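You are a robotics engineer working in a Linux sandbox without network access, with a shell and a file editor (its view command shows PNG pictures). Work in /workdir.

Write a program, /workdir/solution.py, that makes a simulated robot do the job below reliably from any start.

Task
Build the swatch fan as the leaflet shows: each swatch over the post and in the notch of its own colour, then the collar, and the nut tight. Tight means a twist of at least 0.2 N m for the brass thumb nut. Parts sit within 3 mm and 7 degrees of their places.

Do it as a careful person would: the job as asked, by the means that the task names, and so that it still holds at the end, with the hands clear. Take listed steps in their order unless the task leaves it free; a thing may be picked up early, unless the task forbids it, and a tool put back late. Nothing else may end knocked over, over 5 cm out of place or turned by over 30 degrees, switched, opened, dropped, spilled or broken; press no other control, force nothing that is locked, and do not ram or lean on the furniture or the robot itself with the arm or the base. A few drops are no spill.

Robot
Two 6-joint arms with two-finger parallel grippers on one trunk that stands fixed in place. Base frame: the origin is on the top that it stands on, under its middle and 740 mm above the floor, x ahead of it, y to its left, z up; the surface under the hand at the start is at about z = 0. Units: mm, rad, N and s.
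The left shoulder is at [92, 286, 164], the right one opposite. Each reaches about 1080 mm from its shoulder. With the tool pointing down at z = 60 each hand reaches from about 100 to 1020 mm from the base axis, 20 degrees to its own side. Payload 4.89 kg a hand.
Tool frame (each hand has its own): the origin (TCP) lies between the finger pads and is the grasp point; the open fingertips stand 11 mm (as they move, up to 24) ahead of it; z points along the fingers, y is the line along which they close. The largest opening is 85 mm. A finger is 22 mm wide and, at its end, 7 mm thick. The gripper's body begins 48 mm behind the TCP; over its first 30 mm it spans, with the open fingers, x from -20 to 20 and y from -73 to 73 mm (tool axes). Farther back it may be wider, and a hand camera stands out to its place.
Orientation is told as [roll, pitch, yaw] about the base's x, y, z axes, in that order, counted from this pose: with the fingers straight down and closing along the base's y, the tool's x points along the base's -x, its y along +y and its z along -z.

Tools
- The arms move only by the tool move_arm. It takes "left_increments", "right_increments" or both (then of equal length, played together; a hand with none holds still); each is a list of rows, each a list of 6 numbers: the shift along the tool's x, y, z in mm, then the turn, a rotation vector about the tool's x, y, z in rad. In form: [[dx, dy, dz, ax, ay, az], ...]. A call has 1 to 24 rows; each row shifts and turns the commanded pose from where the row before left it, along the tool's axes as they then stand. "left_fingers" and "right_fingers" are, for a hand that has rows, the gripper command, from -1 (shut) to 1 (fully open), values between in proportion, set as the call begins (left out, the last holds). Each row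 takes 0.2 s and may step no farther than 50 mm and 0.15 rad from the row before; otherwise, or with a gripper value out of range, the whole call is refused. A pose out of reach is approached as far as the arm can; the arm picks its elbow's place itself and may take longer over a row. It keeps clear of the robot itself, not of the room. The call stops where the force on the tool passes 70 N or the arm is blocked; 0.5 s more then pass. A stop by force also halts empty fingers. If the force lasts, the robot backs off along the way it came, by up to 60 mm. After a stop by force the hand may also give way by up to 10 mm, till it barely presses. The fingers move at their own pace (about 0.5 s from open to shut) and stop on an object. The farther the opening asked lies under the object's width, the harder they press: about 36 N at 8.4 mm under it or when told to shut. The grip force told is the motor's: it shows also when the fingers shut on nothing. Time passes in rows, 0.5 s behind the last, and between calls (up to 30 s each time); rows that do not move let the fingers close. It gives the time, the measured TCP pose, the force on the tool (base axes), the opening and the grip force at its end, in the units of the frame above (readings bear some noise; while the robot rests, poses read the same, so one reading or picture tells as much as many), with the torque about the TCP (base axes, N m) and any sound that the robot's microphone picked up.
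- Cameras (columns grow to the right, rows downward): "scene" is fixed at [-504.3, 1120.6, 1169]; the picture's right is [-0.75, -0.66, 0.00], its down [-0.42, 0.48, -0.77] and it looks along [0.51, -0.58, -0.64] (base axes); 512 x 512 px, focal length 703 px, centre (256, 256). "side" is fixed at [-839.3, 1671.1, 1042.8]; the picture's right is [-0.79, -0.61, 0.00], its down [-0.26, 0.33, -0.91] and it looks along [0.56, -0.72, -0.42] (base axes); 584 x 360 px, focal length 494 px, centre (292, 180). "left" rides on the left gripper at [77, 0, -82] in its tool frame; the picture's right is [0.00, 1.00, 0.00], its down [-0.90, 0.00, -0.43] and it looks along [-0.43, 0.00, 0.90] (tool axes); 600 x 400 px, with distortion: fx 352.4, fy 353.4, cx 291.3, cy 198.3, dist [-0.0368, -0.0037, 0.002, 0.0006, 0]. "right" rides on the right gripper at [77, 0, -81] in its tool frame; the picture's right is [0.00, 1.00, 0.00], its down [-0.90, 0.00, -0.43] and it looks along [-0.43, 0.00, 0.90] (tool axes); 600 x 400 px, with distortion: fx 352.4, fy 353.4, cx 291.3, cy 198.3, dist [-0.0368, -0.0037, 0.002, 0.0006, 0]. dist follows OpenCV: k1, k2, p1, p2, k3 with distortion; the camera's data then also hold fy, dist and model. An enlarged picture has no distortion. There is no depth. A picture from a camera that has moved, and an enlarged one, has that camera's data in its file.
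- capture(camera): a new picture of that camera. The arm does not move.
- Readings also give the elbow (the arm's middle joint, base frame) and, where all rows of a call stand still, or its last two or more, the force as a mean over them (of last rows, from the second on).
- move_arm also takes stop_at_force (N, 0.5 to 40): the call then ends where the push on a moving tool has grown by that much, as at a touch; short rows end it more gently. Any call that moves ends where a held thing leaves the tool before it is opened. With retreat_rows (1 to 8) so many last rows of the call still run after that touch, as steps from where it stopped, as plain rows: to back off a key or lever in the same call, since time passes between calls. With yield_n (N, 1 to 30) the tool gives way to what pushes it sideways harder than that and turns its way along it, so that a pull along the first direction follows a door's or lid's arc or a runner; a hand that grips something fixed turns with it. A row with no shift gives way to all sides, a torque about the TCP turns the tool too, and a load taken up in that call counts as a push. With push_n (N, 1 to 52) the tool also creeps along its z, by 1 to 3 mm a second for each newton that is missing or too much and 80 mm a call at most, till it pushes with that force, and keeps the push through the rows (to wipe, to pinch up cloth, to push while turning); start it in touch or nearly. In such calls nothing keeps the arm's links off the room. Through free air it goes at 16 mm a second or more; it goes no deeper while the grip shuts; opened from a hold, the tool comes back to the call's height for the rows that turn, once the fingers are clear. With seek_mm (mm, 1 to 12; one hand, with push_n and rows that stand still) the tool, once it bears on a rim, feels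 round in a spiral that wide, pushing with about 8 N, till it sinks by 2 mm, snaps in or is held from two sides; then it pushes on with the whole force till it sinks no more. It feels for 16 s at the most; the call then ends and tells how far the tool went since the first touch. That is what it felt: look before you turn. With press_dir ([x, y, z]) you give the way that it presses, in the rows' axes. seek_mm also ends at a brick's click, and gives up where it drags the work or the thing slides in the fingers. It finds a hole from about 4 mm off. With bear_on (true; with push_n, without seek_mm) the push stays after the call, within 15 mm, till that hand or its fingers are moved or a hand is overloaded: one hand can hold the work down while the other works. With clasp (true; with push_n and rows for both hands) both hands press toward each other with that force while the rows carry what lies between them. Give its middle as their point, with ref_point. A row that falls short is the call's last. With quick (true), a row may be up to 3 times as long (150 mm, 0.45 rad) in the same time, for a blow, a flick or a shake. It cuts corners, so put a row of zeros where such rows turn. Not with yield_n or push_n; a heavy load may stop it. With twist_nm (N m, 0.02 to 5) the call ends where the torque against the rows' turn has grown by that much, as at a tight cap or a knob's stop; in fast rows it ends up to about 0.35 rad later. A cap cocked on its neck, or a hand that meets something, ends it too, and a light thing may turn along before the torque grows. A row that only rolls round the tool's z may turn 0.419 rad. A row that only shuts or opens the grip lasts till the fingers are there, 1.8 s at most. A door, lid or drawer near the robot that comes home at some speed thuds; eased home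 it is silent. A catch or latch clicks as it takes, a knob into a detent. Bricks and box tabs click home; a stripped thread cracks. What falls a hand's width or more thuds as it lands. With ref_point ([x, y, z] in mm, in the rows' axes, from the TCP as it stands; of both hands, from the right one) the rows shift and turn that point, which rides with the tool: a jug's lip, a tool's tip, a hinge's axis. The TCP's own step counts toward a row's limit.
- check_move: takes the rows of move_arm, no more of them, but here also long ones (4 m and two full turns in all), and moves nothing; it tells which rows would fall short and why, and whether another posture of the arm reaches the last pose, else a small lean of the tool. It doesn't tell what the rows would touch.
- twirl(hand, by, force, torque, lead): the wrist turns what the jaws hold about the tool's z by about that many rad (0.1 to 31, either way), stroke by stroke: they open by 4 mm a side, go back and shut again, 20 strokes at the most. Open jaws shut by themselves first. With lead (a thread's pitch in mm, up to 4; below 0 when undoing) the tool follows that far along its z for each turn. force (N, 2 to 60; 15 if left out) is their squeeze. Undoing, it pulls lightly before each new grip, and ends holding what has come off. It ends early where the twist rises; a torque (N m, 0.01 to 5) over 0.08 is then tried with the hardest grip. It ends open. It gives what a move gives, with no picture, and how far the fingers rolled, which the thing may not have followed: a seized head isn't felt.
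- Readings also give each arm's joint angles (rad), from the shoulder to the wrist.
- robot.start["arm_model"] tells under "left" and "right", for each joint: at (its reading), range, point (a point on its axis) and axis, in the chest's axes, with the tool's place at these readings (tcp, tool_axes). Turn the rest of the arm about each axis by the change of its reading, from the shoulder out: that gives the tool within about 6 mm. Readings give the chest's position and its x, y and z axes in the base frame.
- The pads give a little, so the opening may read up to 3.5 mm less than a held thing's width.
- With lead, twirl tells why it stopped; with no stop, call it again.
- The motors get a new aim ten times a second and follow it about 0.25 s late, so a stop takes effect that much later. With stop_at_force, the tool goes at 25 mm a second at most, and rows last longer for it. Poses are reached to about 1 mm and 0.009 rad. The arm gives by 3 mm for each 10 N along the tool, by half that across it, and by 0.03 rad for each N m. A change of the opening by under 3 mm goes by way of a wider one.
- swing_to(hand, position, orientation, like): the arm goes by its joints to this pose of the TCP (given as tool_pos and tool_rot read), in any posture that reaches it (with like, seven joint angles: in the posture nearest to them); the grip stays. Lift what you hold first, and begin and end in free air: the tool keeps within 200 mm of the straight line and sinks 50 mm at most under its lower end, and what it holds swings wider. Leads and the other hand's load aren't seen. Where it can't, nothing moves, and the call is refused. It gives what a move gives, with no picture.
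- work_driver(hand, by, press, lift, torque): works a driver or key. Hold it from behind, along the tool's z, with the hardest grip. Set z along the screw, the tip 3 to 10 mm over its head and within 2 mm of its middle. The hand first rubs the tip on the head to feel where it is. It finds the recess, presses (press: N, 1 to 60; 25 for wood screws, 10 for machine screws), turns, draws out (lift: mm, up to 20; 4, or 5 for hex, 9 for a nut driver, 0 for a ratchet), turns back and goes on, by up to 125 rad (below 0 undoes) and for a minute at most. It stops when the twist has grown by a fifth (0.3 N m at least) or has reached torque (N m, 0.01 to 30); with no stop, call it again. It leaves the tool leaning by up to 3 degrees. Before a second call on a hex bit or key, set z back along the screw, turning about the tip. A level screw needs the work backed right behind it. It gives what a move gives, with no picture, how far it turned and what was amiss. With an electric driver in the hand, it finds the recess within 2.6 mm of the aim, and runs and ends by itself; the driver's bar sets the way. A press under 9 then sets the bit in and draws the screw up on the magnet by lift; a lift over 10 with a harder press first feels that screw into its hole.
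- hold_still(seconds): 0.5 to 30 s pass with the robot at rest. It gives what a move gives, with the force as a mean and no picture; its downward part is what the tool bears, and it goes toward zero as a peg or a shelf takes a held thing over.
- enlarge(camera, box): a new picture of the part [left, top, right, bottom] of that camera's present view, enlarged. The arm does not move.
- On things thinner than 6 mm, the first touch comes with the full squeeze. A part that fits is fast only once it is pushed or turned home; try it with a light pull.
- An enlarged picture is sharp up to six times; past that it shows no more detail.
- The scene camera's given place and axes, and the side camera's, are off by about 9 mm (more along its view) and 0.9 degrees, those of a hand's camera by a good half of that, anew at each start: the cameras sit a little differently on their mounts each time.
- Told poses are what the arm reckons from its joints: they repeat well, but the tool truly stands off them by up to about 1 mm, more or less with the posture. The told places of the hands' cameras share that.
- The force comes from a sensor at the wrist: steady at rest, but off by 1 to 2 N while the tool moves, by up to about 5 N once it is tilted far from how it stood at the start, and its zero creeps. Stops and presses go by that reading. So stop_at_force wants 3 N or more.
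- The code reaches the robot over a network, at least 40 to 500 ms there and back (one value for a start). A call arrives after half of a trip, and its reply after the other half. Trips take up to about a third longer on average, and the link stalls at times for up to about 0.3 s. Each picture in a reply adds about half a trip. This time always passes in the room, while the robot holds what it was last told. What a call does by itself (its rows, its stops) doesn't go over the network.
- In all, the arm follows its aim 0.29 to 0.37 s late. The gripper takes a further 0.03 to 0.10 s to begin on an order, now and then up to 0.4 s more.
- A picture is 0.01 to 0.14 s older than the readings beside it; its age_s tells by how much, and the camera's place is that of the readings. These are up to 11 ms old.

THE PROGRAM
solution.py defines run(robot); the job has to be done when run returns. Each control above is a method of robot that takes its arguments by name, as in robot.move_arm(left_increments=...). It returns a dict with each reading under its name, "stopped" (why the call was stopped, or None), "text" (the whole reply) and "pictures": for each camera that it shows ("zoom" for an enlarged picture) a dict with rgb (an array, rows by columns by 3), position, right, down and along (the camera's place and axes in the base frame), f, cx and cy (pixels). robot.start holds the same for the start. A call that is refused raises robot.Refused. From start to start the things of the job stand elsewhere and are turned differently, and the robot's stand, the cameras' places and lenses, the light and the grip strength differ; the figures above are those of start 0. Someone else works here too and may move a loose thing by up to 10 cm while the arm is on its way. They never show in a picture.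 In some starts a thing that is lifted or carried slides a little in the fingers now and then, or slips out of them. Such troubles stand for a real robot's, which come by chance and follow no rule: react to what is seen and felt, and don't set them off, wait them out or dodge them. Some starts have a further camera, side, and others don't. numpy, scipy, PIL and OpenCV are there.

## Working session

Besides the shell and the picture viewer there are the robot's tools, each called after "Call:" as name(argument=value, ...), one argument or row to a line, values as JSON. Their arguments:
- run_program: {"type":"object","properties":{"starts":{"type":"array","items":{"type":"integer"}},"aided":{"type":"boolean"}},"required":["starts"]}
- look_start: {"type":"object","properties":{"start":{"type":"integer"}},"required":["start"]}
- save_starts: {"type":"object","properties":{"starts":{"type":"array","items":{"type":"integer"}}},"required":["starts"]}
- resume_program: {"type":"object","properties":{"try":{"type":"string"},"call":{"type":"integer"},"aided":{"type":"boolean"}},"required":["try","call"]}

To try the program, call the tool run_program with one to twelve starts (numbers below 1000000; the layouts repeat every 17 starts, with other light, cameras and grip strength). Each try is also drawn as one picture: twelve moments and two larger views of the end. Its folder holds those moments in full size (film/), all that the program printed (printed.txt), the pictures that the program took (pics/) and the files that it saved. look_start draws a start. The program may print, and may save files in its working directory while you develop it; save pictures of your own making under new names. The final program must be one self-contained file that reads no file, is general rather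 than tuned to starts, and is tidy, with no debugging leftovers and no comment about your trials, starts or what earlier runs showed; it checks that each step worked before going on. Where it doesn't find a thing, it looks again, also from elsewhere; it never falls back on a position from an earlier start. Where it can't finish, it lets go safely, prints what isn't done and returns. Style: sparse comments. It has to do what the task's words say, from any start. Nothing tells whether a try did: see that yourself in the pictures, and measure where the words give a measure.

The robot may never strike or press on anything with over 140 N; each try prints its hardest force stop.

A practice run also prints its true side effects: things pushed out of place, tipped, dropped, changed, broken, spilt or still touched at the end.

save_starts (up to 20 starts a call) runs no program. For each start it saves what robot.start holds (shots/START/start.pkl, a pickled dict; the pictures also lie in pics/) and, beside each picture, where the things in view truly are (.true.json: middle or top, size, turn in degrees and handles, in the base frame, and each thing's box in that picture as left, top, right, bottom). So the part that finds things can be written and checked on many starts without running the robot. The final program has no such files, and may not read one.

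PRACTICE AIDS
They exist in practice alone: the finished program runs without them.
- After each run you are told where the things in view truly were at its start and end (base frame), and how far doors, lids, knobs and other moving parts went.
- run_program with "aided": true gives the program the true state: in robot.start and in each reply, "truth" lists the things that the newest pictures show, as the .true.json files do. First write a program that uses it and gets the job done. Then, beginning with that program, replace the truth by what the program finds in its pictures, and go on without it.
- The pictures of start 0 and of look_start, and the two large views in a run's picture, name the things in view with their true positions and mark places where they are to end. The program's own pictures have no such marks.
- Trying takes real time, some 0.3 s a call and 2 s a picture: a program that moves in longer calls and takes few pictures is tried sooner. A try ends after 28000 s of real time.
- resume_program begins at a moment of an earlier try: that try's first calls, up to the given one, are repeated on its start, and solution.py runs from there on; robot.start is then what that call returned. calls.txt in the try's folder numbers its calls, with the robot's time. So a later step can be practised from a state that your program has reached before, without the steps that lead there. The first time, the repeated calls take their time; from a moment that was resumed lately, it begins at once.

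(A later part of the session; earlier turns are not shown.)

Call:
run_program(
  starts=[59,60,61,62,64,66,67,73],
  aided=true,
)

```text
start 59: the program ran to its end; ended at 1160 s after 422 calls; force stops 0; side effects: none; picture: runs/046_start59/film.png
truly, at the start (base frame, mm): swatch stand middle [378.0, -18.0, 40.0], turned 180.0 degrees; red swatch middle [385.0, -266.0, 18.0], turned -92.0 degrees; orange swatch middle [401.0, 174.0, 18.0], turned -92.0 degrees; yellow swatch middle [381.0, -386.0, 18.0], turned -92.0 degrees; green swatch middle [403.0, 234.0, 18.0], turned -92.0 degrees; blue swatch middle [383.0, -326.0, 18.0], turned -92.0 degrees; purple swatch middle [398.0, 114.0, 18.0], turned -92.0 degrees; steel collar middle [482.0, 295.0, 10.0], turned 97.0 degrees; brass thumb nut middle [249.0, -132.0, 13.0], turned -165.0 degrees; swatch fan leaflet middle [643.0, -66.0, 133.0], turned -90.0 degrees; grey work board middle [361.0, -75.0, 8.0], turned -92.0 degrees
truly, at the end (base frame, mm): swatch stand middle [377.0, -17.0, 40.0], turned 180.0 degrees; red swatch middle [424.0, -19.0, 27.0], turned -130.0 degrees; orange swatch middle [408.0, -33.0, 32.0], turned -150.0 degrees; yellow swatch middle [388.0, -41.0, 37.0], turned -170.0 degrees; green swatch middle [367.0, -40.0, 42.0], turned 169.0 degrees; blue swatch middle [346.0, -32.0, 47.0], turned 149.0 degrees; purple swatch middle [331.0, -19.0, 52.0], turned 129.0 degrees; steel collar middle [378.0, 20.0, 58.0], turned 66.0 degrees; brass thumb nut middle [378.0, 20.0, 68.0], turned 135.0 degrees; folded purple t-shirt middle [272.0, 708.0, 29.0], turned -89.0 degrees; folded purple t-shirt middle [279.0, 711.0, 9.0], turned -91.0 degrees
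[420] The fan is built, and the nut bore 0.25 N m.

start 60: the program ran to its end; ended at 1207 s after 474 calls; force stops 0; side effects: none; picture: runs/046_start60/film.png
truly, at the start (base frame, mm): swatch stand middle [208.0, -120.0, 39.0], turned -158.0 degrees; red swatch middle [404.0, -284.0, 18.0], turned -91.0 degrees; orange swatch middle [409.0, 156.0, 18.0], turned -91.0 degrees; yellow swatch middle [403.0, -404.0, 18.0], turned -91.0 degrees; green swatch middle [410.0, 216.0, 18.0], turned -91.0 degrees; blue swatch middle [404.0, -344.0, 18.0], turned -91.0 degrees; purple swatch middle [409.0, 96.0, 18.0], turned -91.0 degrees; steel collar middle [501.0, 13.0, 10.0], turned 47.0 degrees; brass thumb nut middle [470.0, -231.0, 13.0], turned -137.0 degrees; swatch fan leaflet middle [643.0, -66.0, 133.0], turned -90.0 degrees; grey work board middle [375.0, -93.0, 8.0], turned -91.0 degrees
truly, at the end (base frame, mm): swatch stand middle [201.0, -119.0, 39.0], turned -160.0 degrees; red swatch middle [246.0, -105.0, 28.0], turned -110.0 degrees; orange swatch middle [235.0, -124.0, 33.0], turned -130.0 degrees; yellow swatch middle [218.0, -138.0, 37.0], turned -150.0 degrees; green swatch middle [198.0, -145.0, 41.0], turned -170.0 degrees; blue swatch middle [177.0, -145.0, 45.0], turned 170.0 degrees; purple swatch middle [157.0, -138.0, 48.0], turned 150.0 degrees; steel collar middle [187.0, -85.0, 56.0], turned 74.0 degrees; brass thumb nut middle [187.0, -85.0, 66.0], turned -115.0 degrees; folded purple t-shirt middle [272.0, 708.0, 29.0], turned -89.0 degrees; folded purple t-shirt middle [279.0, 711.0, 9.0], turned -91.0 degrees
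[106] Trying again: the orange swatch slipped out of the fingers.
[108] Trying again: the left arm was held up on its way.
[472] The fan is built, and the nut bore 0.29 N m.

start 61: the program ran to its end; ended at 1131 s after 501 calls; force stops 0; side effects: none; picture: runs/046_start61/film.png
truly, at the start (base frame, mm): swatch stand middle [323.0, -2.0, 40.0], turned 31.0 degrees; red swatch middle [399.0, -170.0, 18.0], turned -90.0 degrees; orange swatch middle [399.0, 270.0, 18.0], turned -90.0 degrees; yellow swatch middle [399.0, -290.0, 18.0], turned -90.0 degrees; green swatch middle [399.0, 330.0, 18.0], turned -90.0 degrees; blue swatch middle [399.0, -230.0, 18.0], turned -90.0 degrees; purple swatch middle [399.0, 210.0, 18.0], turned -90.0 degrees; steel collar middle [154.0, 116.0, 4.0], turned 57.0 degrees; brass thumb nut middle [184.0, -264.0, 7.0], turned -50.0 degrees; swatch fan leaflet middle [640.0, -15.0, 133.0], turned -89.0 degrees; grey work board middle [368.0, 20.0, 8.0], turned -90.0 degrees
truly, at the end (base frame, mm): swatch stand middle [322.0, -3.0, 40.0], turned 30.0 degrees; red swatch middle [280.0, -25.0, 27.0], turned 80.0 degrees; orange swatch middle [288.0, -4.0, 32.0], turned 60.0 degrees; yellow swatch middle [301.0, 12.0, 37.0], turned 40.0 degrees; green swatch middle [320.0, 22.0, 42.0], turned 20.0 degrees; blue swatch middle [341.0, 26.0, 47.0], turned 0.0 degrees; purple swatch middle [362.0, 22.0, 52.0], turned -21.0 degrees; steel collar middle [340.0, -35.0, 58.0], turned 54.0 degrees; brass thumb nut middle [340.0, -35.0, 68.0], turned 134.0 degrees; folded purple t-shirt middle [272.0, 808.0, 29.0], turned -89.0 degrees; swatch fan leaflet middle [640.0, -15.0, 133.0], turned -89.0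 degrees
[363] Trying again: the nut slipped out of the fingers.
[499] The fan is built, and the nut bore 0.28 N m.

start 62: the program ran to its end; ended at 1232 s after 521 calls; force stops 0; side effects: none; picture: runs/046_start62/film.png
truly, at the start (base frame, mm): swatch stand middle [267.0, -37.0, 40.0], turned -180.0 degrees; red swatch middle [374.0, -277.0, 18.0], turned -90.0 degrees; orange swatch middle [372.0, 163.0, 18.0], turned -90.0 degrees; yellow swatch middle [375.0, -397.0, 18.0], turned -90.0 degrees; green swatch middle [372.0, 223.0, 18.0], turned -90.0 degrees; blue swatch middle [375.0, -337.0, 18.0], turned -90.0 degrees; purple swatch middle [373.0, 103.0, 18.0], turned -90.0 degrees; steel collar middle [450.0, -55.0, 10.0], turned 180.0 degrees; brass thumb nut middle [460.0, -211.0, 13.0], turned -106.0 degrees; grey work board middle [342.0, -87.0, 8.0], turned -90.0 degrees; swatch fan leaflet middle [624.0, -97.0, 133.0], turned -85.0 degrees
truly, at the end (base frame, mm): swatch stand middle [267.0, -35.0, 40.0], turned 180.0 degrees; red swatch middle [314.0, -38.0, 27.0], turned -130.0 degrees; orange swatch middle [298.0, -51.0, 32.0], turned -150.0 degrees; yellow swatch middle [277.0, -59.0, 37.0], turned -170.0 degrees; green swatch middle [256.0, -59.0, 42.0], turned 170.0 degrees; blue swatch middle [236.0, -51.0, 47.0], turned 149.0 degrees; purple swatch middle [220.0, -37.0, 52.0], turned 129.0 degrees; steel collar middle [267.0, 1.0, 58.0], turned -143.0 degrees; brass thumb nut middle [267.0, 1.0, 68.0], turned -79.0 degrees; folded purple t-shirt middle [272.0, 708.0, 29.0], turned -89.0 degrees; folded purple t-shirt middle [279.0, 711.0, 9.0], turned -91.0 degrees
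[281] Trying again: the collar is no longer where it was.
[299] Trying again: the collar is no longer where it was.
[313] Trying again: no hand gets at the collar.
[519] The fan is built, and the nut bore 0.28 N m.

start 64: the program ran to its end; ended at 1104 s after 508 calls; force stops 0; side effects: none; picture: runs/046_start64/film.png
truly, at the start (base frame, mm): swatch stand middle [414.0, -83.0, 40.0], turned -69.0 degrees; red swatch middle [393.0, -278.0, 18.0], turned -92.0 degrees; orange swatch middle [405.0, 162.0, 18.0], turned -92.0 degrees; yellow swatch middle [390.0, -398.0, 18.0], turned -92.0 degrees; green swatch middle [406.0, 222.0, 18.0], turned -92.0 degrees; blue swatch middle [392.0, -338.0, 18.0], turned -92.0 degrees; purple swatch middle [403.0, 102.0, 18.0], turned -92.0 degrees; steel collar middle [237.0, -46.0, 10.0], turned -91.0 degrees; brass thumb nut middle [206.0, -251.0, 10.0], turned -68.0 degrees; swatch fan leaflet middle [643.0, -52.0, 133.0], turned -91.0 degrees; grey work board middle [367.0, -87.0, 8.0], turned -92.0 degrees
truly, at the end (base frame, mm): swatch stand middle [412.0, -84.0, 40.0], turned -70.0 degrees; red swatch middle [398.0, -39.0, 27.0], turned -19.0 degrees; orange swatch middle [417.0, -50.0, 32.0], turned -40.0 degrees; yellow swatch middle [431.0, -65.0, 37.0], turned -60.0 degrees; green swatch middle [438.0, -86.0, 42.0], turned -80.0 degrees; blue swatch middle [438.0, -107.0, 47.0], turned -100.0 degrees; purple swatch middle [431.0, -127.0, 52.0], turned -120.0 degrees; steel collar middle [377.0, -96.0, 58.0], turned -136.0 degrees; brass thumb nut middle [378.0, -96.0, 68.0], turned -93.0 degrees
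[506] The fan is built, and the nut bore 0.29 N m.

start 66: the program ran to its end; ended at 798 s after 467 calls; force stops 0; side effects: fan purple is still touched; picture: runs/046_start66/film.png
truly, at the start (base frame, mm): swatch stand middle [154.0, -112.0, 40.0], turned 9.0 degrees; red swatch middle [344.0, -232.0, 18.0], turned -90.0 degrees; orange swatch middle [344.0, 208.0, 18.0], turned -90.0 degrees; yellow swatch middle [344.0, -352.0, 18.0], turned -90.0 degrees; green swatch middle [343.0, 268.0, 18.0], turned -90.0 degrees; blue swatch middle [344.0, -292.0, 18.0], turned -90.0 degrees; purple swatch middle [344.0, 148.0, 18.0], turned -90.0 degrees; steel collar middle [363.0, 344.0, 10.0], turned -60.0 degrees; brass thumb nut middle [242.0, -363.0, 13.0], turned 71.0 degrees; swatch fan leaflet middle [579.0, -46.0, 133.0], turned -89.0 degrees; grey work board middle [313.0, -42.0, 8.0], turned -90.0 degrees
truly, at the end (base frame, mm): swatch stand middle [155.0, -111.0, 40.0], turned 10.0 degrees; red swatch middle [109.0, -116.0, 24.0], turned 60.0 degrees; orange swatch middle [122.0, -100.0, 29.0], turned 40.0 degrees; yellow swatch middle [140.0, -89.0, 35.0], turned 20.0 degrees; green swatch middle [161.0, -86.0, 42.0], turned -1.0 degrees; blue swatch middle [181.0, -89.0, 48.0], turned -20.0 degrees; purple swatch middle [203.0, -94.0, 84.0], turned -40.0 degrees; steel collar middle [363.0, 344.0, 10.0], turned -60.0 degrees; brass thumb nut middle [243.0, -363.0, 13.0], turned 71.0 degrees; grey work board middle [313.0, -42.0, 8.0], turned -90.0 degrees; swatch fan leaflet middle [579.0, -46.0, 133.0], turned -89.0 degrees
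[75] Trying again: the red swatch slipped out of the fingers.
[299] Trying again: the purple swatch slipped out of the fingers.
[334] Trying again: the left arm did not get through.
[335] Trying again: the left arm did not get through.
[336] Trying again: the left arm did not get through.
[337] Trying again: the left arm did not get through.
[338] Trying again: the left arm did not get through.
[339] Trying again: the left arm did not get through.
[340] Trying again: the left arm did not get through.
[341] Trying again: the left arm did not get through.
[342] Trying again: the left arm did not get through.
[343] Trying again: the left arm did not get through.
[344] Trying again: the left arm did not get through.
[345] Trying again: the left arm did not get through.
[346] Trying again: the left arm did not get through.
[347] Trying again: the left arm did not get through.
[348] Trying again: the left arm did not get through.
[349] Trying again: the left arm did not get through.
[350] Trying again: the left arm did not get through.
[351] Trying again: the left arm did not get through.
[352] Trying again: the left arm did not get through.
[353] Trying again: the left arm did not get through.
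[354] Trying again: the left arm did not get through.
[355] Trying again: the left arm did not get through.
[355] Not finished: the purple swatch could not be put in its place. Not done: purple swatch, collar, nut.
[356] While clearing the hands: the left arm did not get through.
[463] While clearing the hands: there is no place to lay the purple swatch down.
[467] While clearing the hands: the left arm cannot get out of the way.

start 67: the program ran to its end; ended at 1573 s after 666 calls; force stops 0; side effects: none; picture: runs/046_start67/film.png
truly, at the start (base frame, mm): swatch stand middle [365.0, -69.0, 40.0], turned -179.0 degrees; red swatch middle [405.0, -273.0, 18.0], turned -90.0 degrees; orange swatch middle [403.0, 167.0, 18.0], turned -90.0 degrees; yellow swatch middle [405.0, -393.0, 18.0], turned -90.0 degrees; green swatch middle [402.0, 227.0, 18.0], turned -90.0 degrees; blue swatch middle [405.0, -333.0, 18.0], turned -90.0 degrees; purple swatch middle [403.0, 107.0, 18.0], turned -90.0 degrees; steel collar middle [409.0, 327.0, 4.0], turned 14.0 degrees; brass thumb nut middle [174.0, -41.0, 7.0], turned -172.0 degrees; swatch fan leaflet middle [638.0, -65.0, 133.0], turned -91.0 degrees; grey work board middle [373.0, -83.0, 8.0], turned -90.0 degrees
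truly, at the end (base frame, mm): swatch stand middle [372.0, -41.0, 40.0], turned 174.0 degrees; red swatch middle [419.0, -48.0, 27.0], turned -136.0 degrees; orange swatch middle [401.0, -61.0, 32.0], turned -156.0 degrees; yellow swatch middle [380.0, -66.0, 37.0], turned -176.0 degrees; green swatch middle [359.0, -63.0, 42.0], turned 163.0 degrees; blue swatch middle [341.0, -54.0, 47.0], turned 144.0 degrees; purple swatch middle [411.0, -53.0, 41.0], turned -145.0 degrees; steel collar middle [409.0, 327.0, 4.0], turned 14.0 degrees; brass thumb nut middle [174.0, -41.0, 7.0], turned -172.0 degrees; folded purple t-shirt middle [272.0, 708.0, 29.0], turned -89.0 degrees; folded purple t-shirt middle [279.0, 711.0, 9.0], turned -91.0 degrees
[338] Trying again: the collar is no longer where it was.
[364] Trying again: the collar is no longer where it was.
[383] Trying again: the collar is no longer where it was.
[425] Trying again: the collar does not sit in its place.
[464] Trying again: the collar does not sit in its place.
[502] Trying again: the collar does not sit in its place.
[528] Trying again: the post is no longer where it was.
[575] Trying again: the collar does not sit in its place.
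[592] Trying again: the collar is no longer where it was.
[633] Trying again: the collar does not sit in its place.
[664] Not finished: the collar could not be put in its place. Not done: collar, nut.

start 73: the program ran to its end; ended at 1039 s after 411 calls; force stops 0; side effects: none; picture: runs/046_start73/film.png
truly, at the start (base frame, mm): swatch stand middle [327.0, 49.0, 40.0], turned -6.0 degrees; red swatch middle [399.0, -220.0, 18.0], turned -90.0 degrees; orange swatch middle [399.0, 220.0, 18.0], turned -90.0 degrees; yellow swatch middle [399.0, -340.0, 18.0], turned -90.0 degrees; green swatch middle [399.0, 280.0, 18.0], turned -90.0 degrees; blue swatch middle [399.0, -280.0, 18.0], turned -90.0 degrees; purple swatch middle [399.0, 160.0, 18.0], turned -90.0 degrees; steel collar middle [458.0, 51.0, 10.0], turned 171.0 degrees; brass thumb nut middle [140.0, -57.0, 7.0], turned 131.0 degrees; grey work board middle [368.0, -30.0, 8.0], turned -90.0 degrees; swatch fan leaflet middle [635.0, 5.0, 133.0], turned -89.0 degrees
truly, at the end (base frame, mm): swatch stand middle [326.0, 47.0, 40.0], turned -7.0 degrees; red swatch middle [280.0, 55.0, 27.0], turned 42.0 degrees; orange swatch middle [297.0, 66.0, 32.0], turned 23.0 degrees; yellow swatch middle [319.0, 71.0, 37.0], turned 2.0 degrees; green swatch middle [340.0, 69.0, 42.0], turned -17.0 degrees; blue swatch middle [359.0, 59.0, 47.0], turned -38.0 degrees; purple swatch middle [373.0, 43.0, 52.0], turned -58.0 degrees; steel collar middle [321.0, 10.0, 58.0], turned 164.0 degrees; brass thumb nut middle [321.0, 10.0, 68.0], turned 124.0 degrees; folded purple t-shirt middle [272.0, 758.0, 29.0], turned -89.0 degrees; folded purple t-shirt middle [279.0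, 761.0, 9.0], turned -91.0 degrees
[409] The fan is built, and the nut bore 0.27 N m.
```

```bash
cd /workdir; ls runs | tail -20; wc -l dev/*.py; cat runs/046_start67/log.txt | head -150
```

```text
039_start41
039_start48
041_start41
042_start41
043_start48
044_start41
045_start206
045_start51
045_start52
045_start55
045_start56
045_start57
046_start59
046_start60
046_start61
046_start62
046_start64
046_start66
046_start67
046_start73
   367 dev/arm.py
   149 dev/arm_old.py
    48 dev/base.py
    33 dev/bench.py
    37 dev/bundle.py
   417 dev/core.py
   237 dev/core_old.py
    16 dev/draw.py
    14 dev/exp.py
     7 dev/fit2.py
    33 dev/fit3.py
    13 dev/fit4.py
    30 dev/fit5.py
    30 dev/fitstand.py
   127 dev/hooks.py
   507 dev/job.py
     4 dev/mk.py
    38 dev/mock.py
    27 dev/mock2.py
    15 dev/mock3.py
    20 dev/off.py
    42 dev/paramfit.py
    81 dev/parts.py
   116 dev/parts_old.py
    19 dev/reg.py
    26 dev/resume.py
     9 dev/sheet.py
     6 dev/sub.py
    19 dev/t_align.py
    35 dev/t_bundle.py
    19 dev/t_bundle2.py
    23 dev/t_cal.py
   232 dev/things.py
    37 dev/tri.py
    19 dev/x_drift.py
    42 dev/x_drop.py
    59 dev/x_insert.py
    27 dev/x_nut.py
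    59 dev/x_reach.py
    44 dev/x_rescue.py
    73 dev/x_seq.py
    26 dev/x_survey.py
    19 dev/x_tight.py
    11 dev/x_why.py
    40 dev/x_wiggle.py
  3252 total
[11 16s] camera right 0.97 [ 3.67 -3.31 -0.38] [-0.21 -0.14 -0.38]
[22 30s] camera left 1.0 [5.49 0.43 4.52] [ 0.42 -0.05 -0.04]
[26 36s] find 4 views [('collar', 'err [-238.58 -366.98    6.82]'), ('nut', 'err [229.27 363.68   5.05]')] cpu 7.8
[26 36s] explored [('stand', 'err [-2.94 -1.35 -1.7 ]'), ('red swatch', 'err [-1.26 -0.27 -1.32]'), ('orange swatch', 'err [ 0.6   0.61 -2.29]'), ('yellow swatch', 'err [-1.21 -0.5  -0.72]'), ('green swatch', 'err [-2.02  1.09 -2.75]'), ('blue swatch', 'err [-0.64  0.45 -2.01]'), ('purple swatch', 'err [-2.46  0.42 -0.84]')] [-395.  229.] [(309, 526), (205, 526)]
[31 61s] #1 match stand x1 q=0.69 [363.99 -31.82   6.01] [ -0.06  -0.02 -88.42] err [0.01 0.72 0.04]  cpu 0.5
[34 68s] #2 match stand x2 q=0.74 [363.63 -31.85   5.97] [ -0.     0.24 -88.57] err [-0.37  0.58 -0.13]  cpu 0.6
[40 78s] align right [ 0. -0.  0.] [-0.   -0.08  0.  ] [363.66 -31.76   6.66] [  0.17   0.31 -88.57] err [-0.37  0.57  0.47]
[48 97s] align left [-0.  0. -0.] [ 0.   -0.17  0.  ] [363.89 -32.18   6.18] [  0.09   0.11 -88.56] err [-0.19  0.26  0.1 ]
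[48 97s] ===== red swatch
[53 110s] #3 match red swatch x1 q=0.73 [ 343.07 -273.47   18.78] [0.31 2.45 0.23] err [-0.86 -0.23  1.17]  cpu 1.7
[56 117s] #4 match red swatch x2 q=0.78 [ 342.9  -273.11   15.49] [0.78 0.78 0.14] err [-1.07  0.01 -0.34]  cpu 0.2
[58 117s] plan red swatch right [30.   0.  22.9] [0. 0. 0.] twist -0.03 cpu 0.4
[62 127s] #5 approach red swatch q=0.93 moved [ 0.38 -0.24 -0.01] [-0.07 -0.17  0.06]
[66 136s]    holding 12.0 grip N 44.9
[70 140s] #6 sight red swatch q=0.85 moved [-0.36 -0.12  1.23] [0.38 0.15 0.38]
[70 140s] #7 sight stand q=0.67 moved [ 0.03 -0.1  -0.  ] [-0.   -0.   -0.03]
[70 140s]    sight stand fit q=0.67 [363.79 -32.23   6.12] [  0.06   0.08 -88.59]
[70 140s]    sight stand fit q=0.73 [363.76 -32.23   6.18] [  0.08   0.1  -88.6 ]
[76 168s]    down [-0.37  0.31  1.28] stop
[82 177s] #8 match red swatch x1 q=0.77 [363.43 -32.08  29.92] [  0.16   0.04 -38.9 ] err [-1.1  -0.4   5.83]  cpu 0.4
[85 184s] #9 match red swatch x2 q=0.69 [364.13 -31.73  25.14] [  0.62   1.22 -38.9 ] err [-0.36 -0.08 -0.27]  cpu 2.8
[85 184s]    inspect stand fit q=0.45 [364.45 -31.8    7.9 ] [  0.1    0.13 -88.94]
[85 184s] sits red swatch True [-0.32 -0.12 -0.76] [0.08 1.22 0.04]
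[85 184s] ===== orange swatch
[90 198s] #10 match orange swatch x1 q=0.85 [341.   166.24  13.25] [-0.11  0.06  0.32] err [-0.99 -0.41 -1.82]  cpu 0.3
[93 205s] #11 match orange swatch x2 q=0.90 [340.73 166.55  14.79] [-0.24  0.75  0.26] err [-1.24 -0.15 -1.01]  cpu 0.3
[95 205s] plan orange swatch left [30.   0.  22.9] [0. 0. 0.] twist 0.34 cpu 0.4
[99 215s] #12 approach orange swatch q=0.98 moved [ 0.13 -0.29 -0.07] [ 0.05 -0.29  0.13]
[103 224s]    holding 12.0 grip N 44.9
[107 228s] #13 sight orange swatch q=0.90 moved [ 0.02 -0.51  0.48] [0.64 0.04 0.37]
[107 228s] #14 sight stand q=0.76 moved [ 0.5  -0.68 -1.65] [0.02 0.   0.31]
[107 228s]    sight stand fit q=0.76 [363.84 -32.34   6.14] [  0.15   0.   -88.64]
[107 228s]    sight stand fit q=0.76 [363.83 -32.36   6.25] [  0.11   0.12 -88.63]
[110 242s]    down [ 0.36  0.29 27.85] stop
[114 260s]    down [0.19 0.18 0.39] stop
[121 275s] #15 match orange swatch x1 q=0.67 [364.12 -33.45  32.04] [  0.09   0.12 -59.17] err [-0.62 -0.84  2.89]  cpu 3.1
[124 284s] #16 match orange swatch x2 q=0.67 [364.51 -32.34  30.69] [  1.17   0.66 -59.02] err [-0.1   0.3   0.52]  cpu 5.6
[124 284s]    inspect stand fit q=0.40 [364.6  -31.34   7.86] [  0.22   0.1  -88.64]
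[124 284s] sits orange swatch True [ 0.75 -0.54 -0.16] [ 0.51  0.96 -0.39]
[124 284s] ===== yellow swatch
[127 295s] #17 match yellow swatch x1 q=0.82 [ 343.83 -392.46   14.8 ] [0.18 0.09 0.23] err [-0.17  0.79 -0.29]  cpu 0.4
[130 301s] #18 match yellow swatch x2 q=0.89 [ 343.93 -393.01   15.45] [1.25 0.69 0.33] err [-0.04  0.29 -0.28]  cpu 0.6
[132 301s] plan yellow swatch right [30.   0.  22.9] [0. 0. 0.] twist 0.37 cpu 0.7
[135 308s] #19 approach yellow swatch q=0.95 moved [-0.18 -0.12  0.27] [-0.17 -0.16  0.01]
[139 317s]    holding 12.0 grip N 44.5
[143 322s] #20 sight yellow swatch q=0.86 moved [-0.38  0.23  1.02] [-0.74  0.39  0.26]
[143 322s] #21 sight stand q=0.56 moved [ 0.66 -0.95 -1.2 ] [-0.02  0.01 -0.01]
[143 322s]    sight stand fit q=0.57 [363.52 -31.97   6.57] [  0.15   0.41 -88.61]
[143 322s]    sight stand fit q=0.59 [363.77 -32.56   6.65] [  0.21   0.13 -88.65]
[146 336s]    down [-0.06 -0.21 23.46] stop
[148 342s]    down [ 0.09 -0.31 23.39] stop
[151 358s]    down [0.59 0.03 0.37] stop
[157 367s] #22 match yellow swatch x1 q=0.75 [363.84 -32.67  41.58] [  2.64   3.45 -78.83] err [-1.36  0.42  3.31]  cpu 2.8
[160 376s] #23 match yellow swatch x2 q=0.67 [363.79 -33.75  35.73] [  1.69   0.5  -78.69] err [-1.27 -0.63  0.29]  cpu 7.0
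[160 376s]    inspect stand fit q=0.47 [364.22 -33.15   6.99] [  0.19   0.16 -89.  ]
[160 376s] sits yellow swatch True [ 0.4  -0.51  0.74] [0.85 1.14 0.31]
[160 376s] ===== green swatch
[166 395s] #24 match green swatch x1 q=0.97 [340.84 226.39  13.65] [0.   0.06 0.29] err [-0.16 -0.3  -1.42]  cpu 0.5
[169 402s] #25 match green swatch x2 q=0.94 [340.67 226.49  15.06] [-0.45  0.63  0.3 ] err [-0.31 -0.17 -0.61]  cpu 0.5
[171 402s] plan green swatch left [30.   0.  22.9] [0. 0. 0.] twist 0.18 cpu 0.7
[175 412s] #26 approach green swatch q=0.97 moved [-0.3  -0.37 -0.2 ] [ 0.15 -0.28  0.12]
[179 421s]    holding 12.0 grip N 44.5
[183 426s] #27 sight green swatch q=0.88 moved [-0.23  0.37  0.36] [-0.04  0.37 -0.01]
[183 426s] #28 sight stand q=0.63 moved [ 0.09  0.46 -0.83] [-0.   -0.02  0.03]
[183 426s]    sight stand fit q=0.62 [364.68 -33.42   5.8 ] [  0.05   0.   -88.94]
[183 426s]    sight stand fit q=0.69 [364.49 -33.72   6.16] [  0.18   0.14 -88.97]
[186 440s]    down [ 0.01  0.13 17.9 ] stop
[189 454s]    down [-0.04  0.09 -0.  ] stop
[197 470s] #29 match green swatch x1 q=0.58 [363.39 -34.72  43.24] [  0.33   0.05 -99.54] err [-1.73 -1.89  3.97]  cpu 1.7
[200 478s] #30 match green swatch x2 q=0.62 [364.37 -33.1   40.35] [  1.26   0.41 -99.28] err [-0.5  -0.35  0.21]  cpu 4.3
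[200 478s]    inspect stand fit q=0.39 [365.01 -32.88   5.77] [  0.14   0.09 -88.79]
[200 478s] sits green swatch True [ 0.22 -0.6   1.58] [ 0.45  0.93 -0.49]
[200 478s] ===== blue swatch
[203 487s] #31 match blue swatch x1 q=0.73 [ 343.45 -332.16   14.89] [0.9  0.57 0.31] err [-0.53  1.12 -0.72]  cpu 1.8
[206 495s] #32 match blue swatch x2 q=0.82 [ 343.64 -332.91   15.72] [0.46 0.74 0.3 ] err [-0.33  0.39 -0.07]  cpu 0.6
[208 495s] plan blue swatch right [30.   0.  22.9] [0. 0. 0.] twist 0.16 cpu 0.8
[211 502s] #33 approach blue swatch q=0.95 moved [-0.26 -0.54 -0.15] [-0.04 -0.2  -0.02]
[215 510s]    holding 12.0 grip N 45.1
[219 516s] #34 sight blue swatch q=0.81 moved [-0.3  -0.31  1.12] [0.02 0.53 0.08]
[219 516s] #35 sight stand q=0.52 moved [ 0.07 -1.12  0.37] [-0.02  0.02 -0.05]
[219 516s]    sight stand fit q=0.54 [363.8  -32.65   6.92] [  0.6    0.49 -88.73]
[219 516s]    sight stand fit q=0.65 [363.58 -33.12   6.14] [  0.14   0.12 -88.84]
[223 536s]    down [-0.47  0.69  1.41] stop
[229 544s] #36 match blue swatch x1 q=0.70 [364.04 -33.02  50.41] [  -0.12    0.38 -119.28] err [-0.78  0.77  6.33]  cpu 3.6
[232 554s] #37 match blue swatch x2 q=0.67 [364.02 -33.64  45.61] [   1.92    0.29 -119.11] err [-0.71  0.04  0.02]  cpu 3.9
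[232 554s]    inspect stand fit q=0.43 [364.06 -33.15   7.  ] [  0.14   0.14 -88.96]
[232 554s] sits blue swatch True [0.34 0.14 0.62] [ 0.69  1.34 -0.17]
[232 554s] ===== purple swatch
[238 571s] #38 match purple swatch x1 q=0.82 [341.26 106.24  13.62] [-0.09  0.06  0.29] err [-0.74 -0.45 -1.44]  cpu 0.4
[241 578s] #39 match purple swatch x2 q=0.85 [341.23 106.56  15.1 ] [-0.56  0.44  0.23] err [-0.75 -0.16 -0.37]  cpu 0.6
[243 578s] plan purple swatch left [30.   0.  22.9] [0. 0. 0.] twist 0.48 cpu 0.9
[246 587s] #40 approach purple swatch q=0.98 moved [-0.09 -0.3  -0.12] [ 0.16 -0.19  0.18]
[250 595s]    holding 12.0 grip N 44.8
[255 603s] #41 sight purple swatch q=0.89 moved [-0.32  0.33  1.12] [0.1  2.34 0.29]
[255 603s] #42 sight stand q=0.51 moved [ 0.41  0.15 -1.03] [ 0.   -0.01  0.2 ]
[255 603s]    sight stand fit q=0.53 [364.04 -33.84   5.22] [ -0.42   0.04 -88.74]
[255 603s]    sight stand fit q=0.67 [364.5  -33.84   5.96] [  0.14   0.13 -88.75]
[259 622s]    down [-0.2   0.05  0.54] stop
[267 638s] #43 match purple swatch x1 q=0.68 [362.68 -34.16  52.89] [   0.35    0.03 -139.32] err [-2.6   0.08  3.61]  cpu 4.6
[270 649s] #44 match purple swatch x2 q=0.63 [363.84 -33.38  50.29] [   2.38   -0.28 -138.96] err [-1.24  0.56 -0.46]  cpu 4.0
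[270 649s]    inspect stand fit q=0.35 [363.7  -32.97   6.52] [  0.13   0.21 -88.93]
[270 649s] sits purple swatch True [0.09 0.26 0.77] [ 1.04  1.54 -0.04]
[270 649s] ===== collar
[273 658s] #45 match collar x1 q=0.35 [172.16 -40.44   9.4 ] [22.73 25.87  0.73] err [-235.13 -368.92    8.7 ]  cpu 2.5
[278 670s] #46 match collar x2 q=0.36 [169.71 -37.49   7.93] [25.2  25.27  0.08] err [-237.64 -366.14    7.18]  cpu 2.6
[281 675s] #47 match collar x1 q=0.34 [168.66 -39.43  11.07] [27.33 22.47 -1.26] err [-238.89 -368.23   10.33]  cpu 2.9
[286 688s] #48 match collar x2 q=0.33 [170.4  -37.55   7.82] [28.74 18.47 -2.5 ] err [-237.43 -366.47    7.13]  cpu 4.7
[301 718s] find 4 views [('collar', 'missing')] cpu 3.5
[304 727s] #49 match collar x1 q=0.31 [170.65 -38.75   5.64] [27.87 23.73 -1.05] err [-236.82 -367.58    4.85]  cpu 1.6
[328 775s] find 6 views [('collar', 'err [ -26.95 -352.46    6.77]')] cpu 5.4
[331 786s] #50 match collar x1 q=0.60 [366.21 -15.59  63.19] [97.99  1.19 70.39] err [ -39.9  -345.35   59.21]  cpu 2.5
[334 794s] #51 match collar x2 q=0.61 [386.2  -13.44  27.63] [-88.07  -3.78 -69.81] err [ -20.23 -337.43   24.24]  cpu 2.6
[335 794s] plan collar left [ 11.68 -11.55  13.13] [ 51.55 -21.18 127.07] twist 1.25 cpu 0.1
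[338 805s] #52 approach collar q=0.32 moved [ 6.27  8.01 -3.83] [-0.08 -0.07  0.  ]
Trying again: the collar is no longer where it was.
[344 818s] #53 match stand x1 q=0.48 [364.6  -33.19   6.  ] [ -0.33   0.04 -88.67] err [-0.42  0.43  0.11]  cpu 2.3
[347 827s] #54 match stand x2 q=0.51 [364.15 -33.12   6.35] [  0.13   0.33 -88.76] err [-0.98  0.22  0.16]  cpu 4.1
[350 834s] #55 match collar x1 q=0.75 [385.79  -8.53  25.39] [ 57.03 -53.14   4.09] err [ -25.75 -338.51   22.22]  cpu 1.2
[353 841s] #56 match collar x2 q=0.37 [385.59  -8.45  25.16] [ 57.09 -52.92   4.26] err [ -25.94 -338.43   22.  ]  cpu 4.2
[356 849s] #57 match collar x1 q=0.77 [363.67 -33.91  47.87] [-0.13 -0.09  0.  ] err [ -45.34 -360.9    47.87]  cpu 1.0
[359 856s] #58 match collar x2 q=0.74 [363.67 -33.47  47.4 ] [ 0.37 -0.06 -0.  ] err [ -45.34 -360.49   47.4 ]  cpu 2.4
[359 856s]    inspect stand fit q=0.37 [363.58 -33.17   6.98] [  0.15   0.34 -88.65]
[359 856s] sits collar False [ 0.08  0.   -7.57] [ 0.18 -0.1  88.65]
[361 856s] plan collar right [ 0.    0.   25.23] [ 0.  0. 30.] twist -0.10 cpu 0.7
[364 868s] #59 approach collar q=0.27 moved [ 0.24 -0.3  -0.42] [ 0.01  0.05 -0.  ]
Trying again: the collar is no longer where it was.
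[369 874s] #60 match stand x1 q=0.48 [364.89 -33.3    6.37] [ -0.08   0.03 -88.76] err [-0.28  0.23  0.39]  cpu 2.6
[372 883s] #61 match stand x2 q=0.49 [364.08 -33.2    6.55] [ -0.02   0.32 -88.74] err [-0.99  0.19  0.43]  cpu 4.6
[375 891s] #62 match collar x1 q=0.73 [363.62 -31.97  49.65] [ 2.26 -0.54 -0.  ] err [ -45.42 -359.13   49.65]  cpu 1.2
[378 898s] #63 match collar x2 q=0.73 [363.92 -33.45  47.1 ] [ 0.29 -0.64 -0.  ] err [ -45.13 -360.47   47.1 ]  cpu 2.3
[378 898s]    inspect stand fit q=0.37 [363.56 -33.5    7.95] [  0.02   0.34 -88.87]
[378 898s] sits collar False [-0.2   0.21 -8.85] [ 0.71 -0.63 88.86]
[380 898s] plan collar right [ 0.    0.   25.23] [ 0.  0. 60.] twist 0.42 cpu 0.7
[383 908s] #64 approach collar q=0.15 moved [ 0.2   0.03 -0.05] [ 0.02  0.04 -0.  ]
Trying again: the collar is no longer where it was.
[388 915s] #65 match stand x1 q=0.46 [364.48 -32.88   6.84] [ -0.01   0.38 -88.57] err [-0.46  0.49  0.69]  cpu 1.8
[391 923s] #66 match stand x2 q=0.50 [364.19 -32.62   7.06] [  0.54   0.72 -88.56] err [-0.81  0.42  0.54]  cpu 3.6
[394 930s] #67 match collar x1 q=0.83 [362.59 -50.64  90.77] [-86.8    3.38  71.09] err [ -49.   -374.67   87.46]  cpu 0.9
[397 936s] #68 match collar x2 q=0.68 [364.44 -32.93  47.27] [0.8  0.03 0.02] err [ -44.56 -359.99   47.27]  cpu 2.8
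[397 936s]    inspect stand fit q=0.42 [364.56 -32.15   7.32] [  0.47   0.74 -89.16]
[397 936s] sits collar False [ 0.24 -0.24 -8.05] [ 0.13 -0.09 89.18]
[399 936s] plan collar right [ 0.    0.   25.23] [  -0.   -0. -120.] twist -2.72 cpu 0.7
[403 951s] #69 approach collar q=0.50 moved [-0.67 -0.39 -0.7 ] [-0.04 -0.12 -0.  ]
[407 959s]    holding 20.7 grip N 44.8
[412 966s] #70 sight collar q=0.54 moved [-0.43 -0.08 -0.6 ] [0.58 0.08 0.  ]
[412 966s] #71 sight collar q=0.54 moved [-0.43 -0.08 -0.6 ] [0.58 0.08 0.  ]
[412 966s] #72 sight collar q=0.48 moved [-0.15  0.47  0.35] [-2.75  2.62  0.04]
[412 966s] #73 sight collar q=0.47 moved [-0.49 -0.46 -1.6 ] [ 2.49 -2.71  0.05]
[412 966s] #74 sight collar q=0.34 moved [-0.8  -0.27 -0.06] [ 0.26 -3.97 -0.01]
[412 966s] #75 sight collar q=0.42 moved [ 0.18  0.9  -0.37] [0.67 0.6  0.  ]
```

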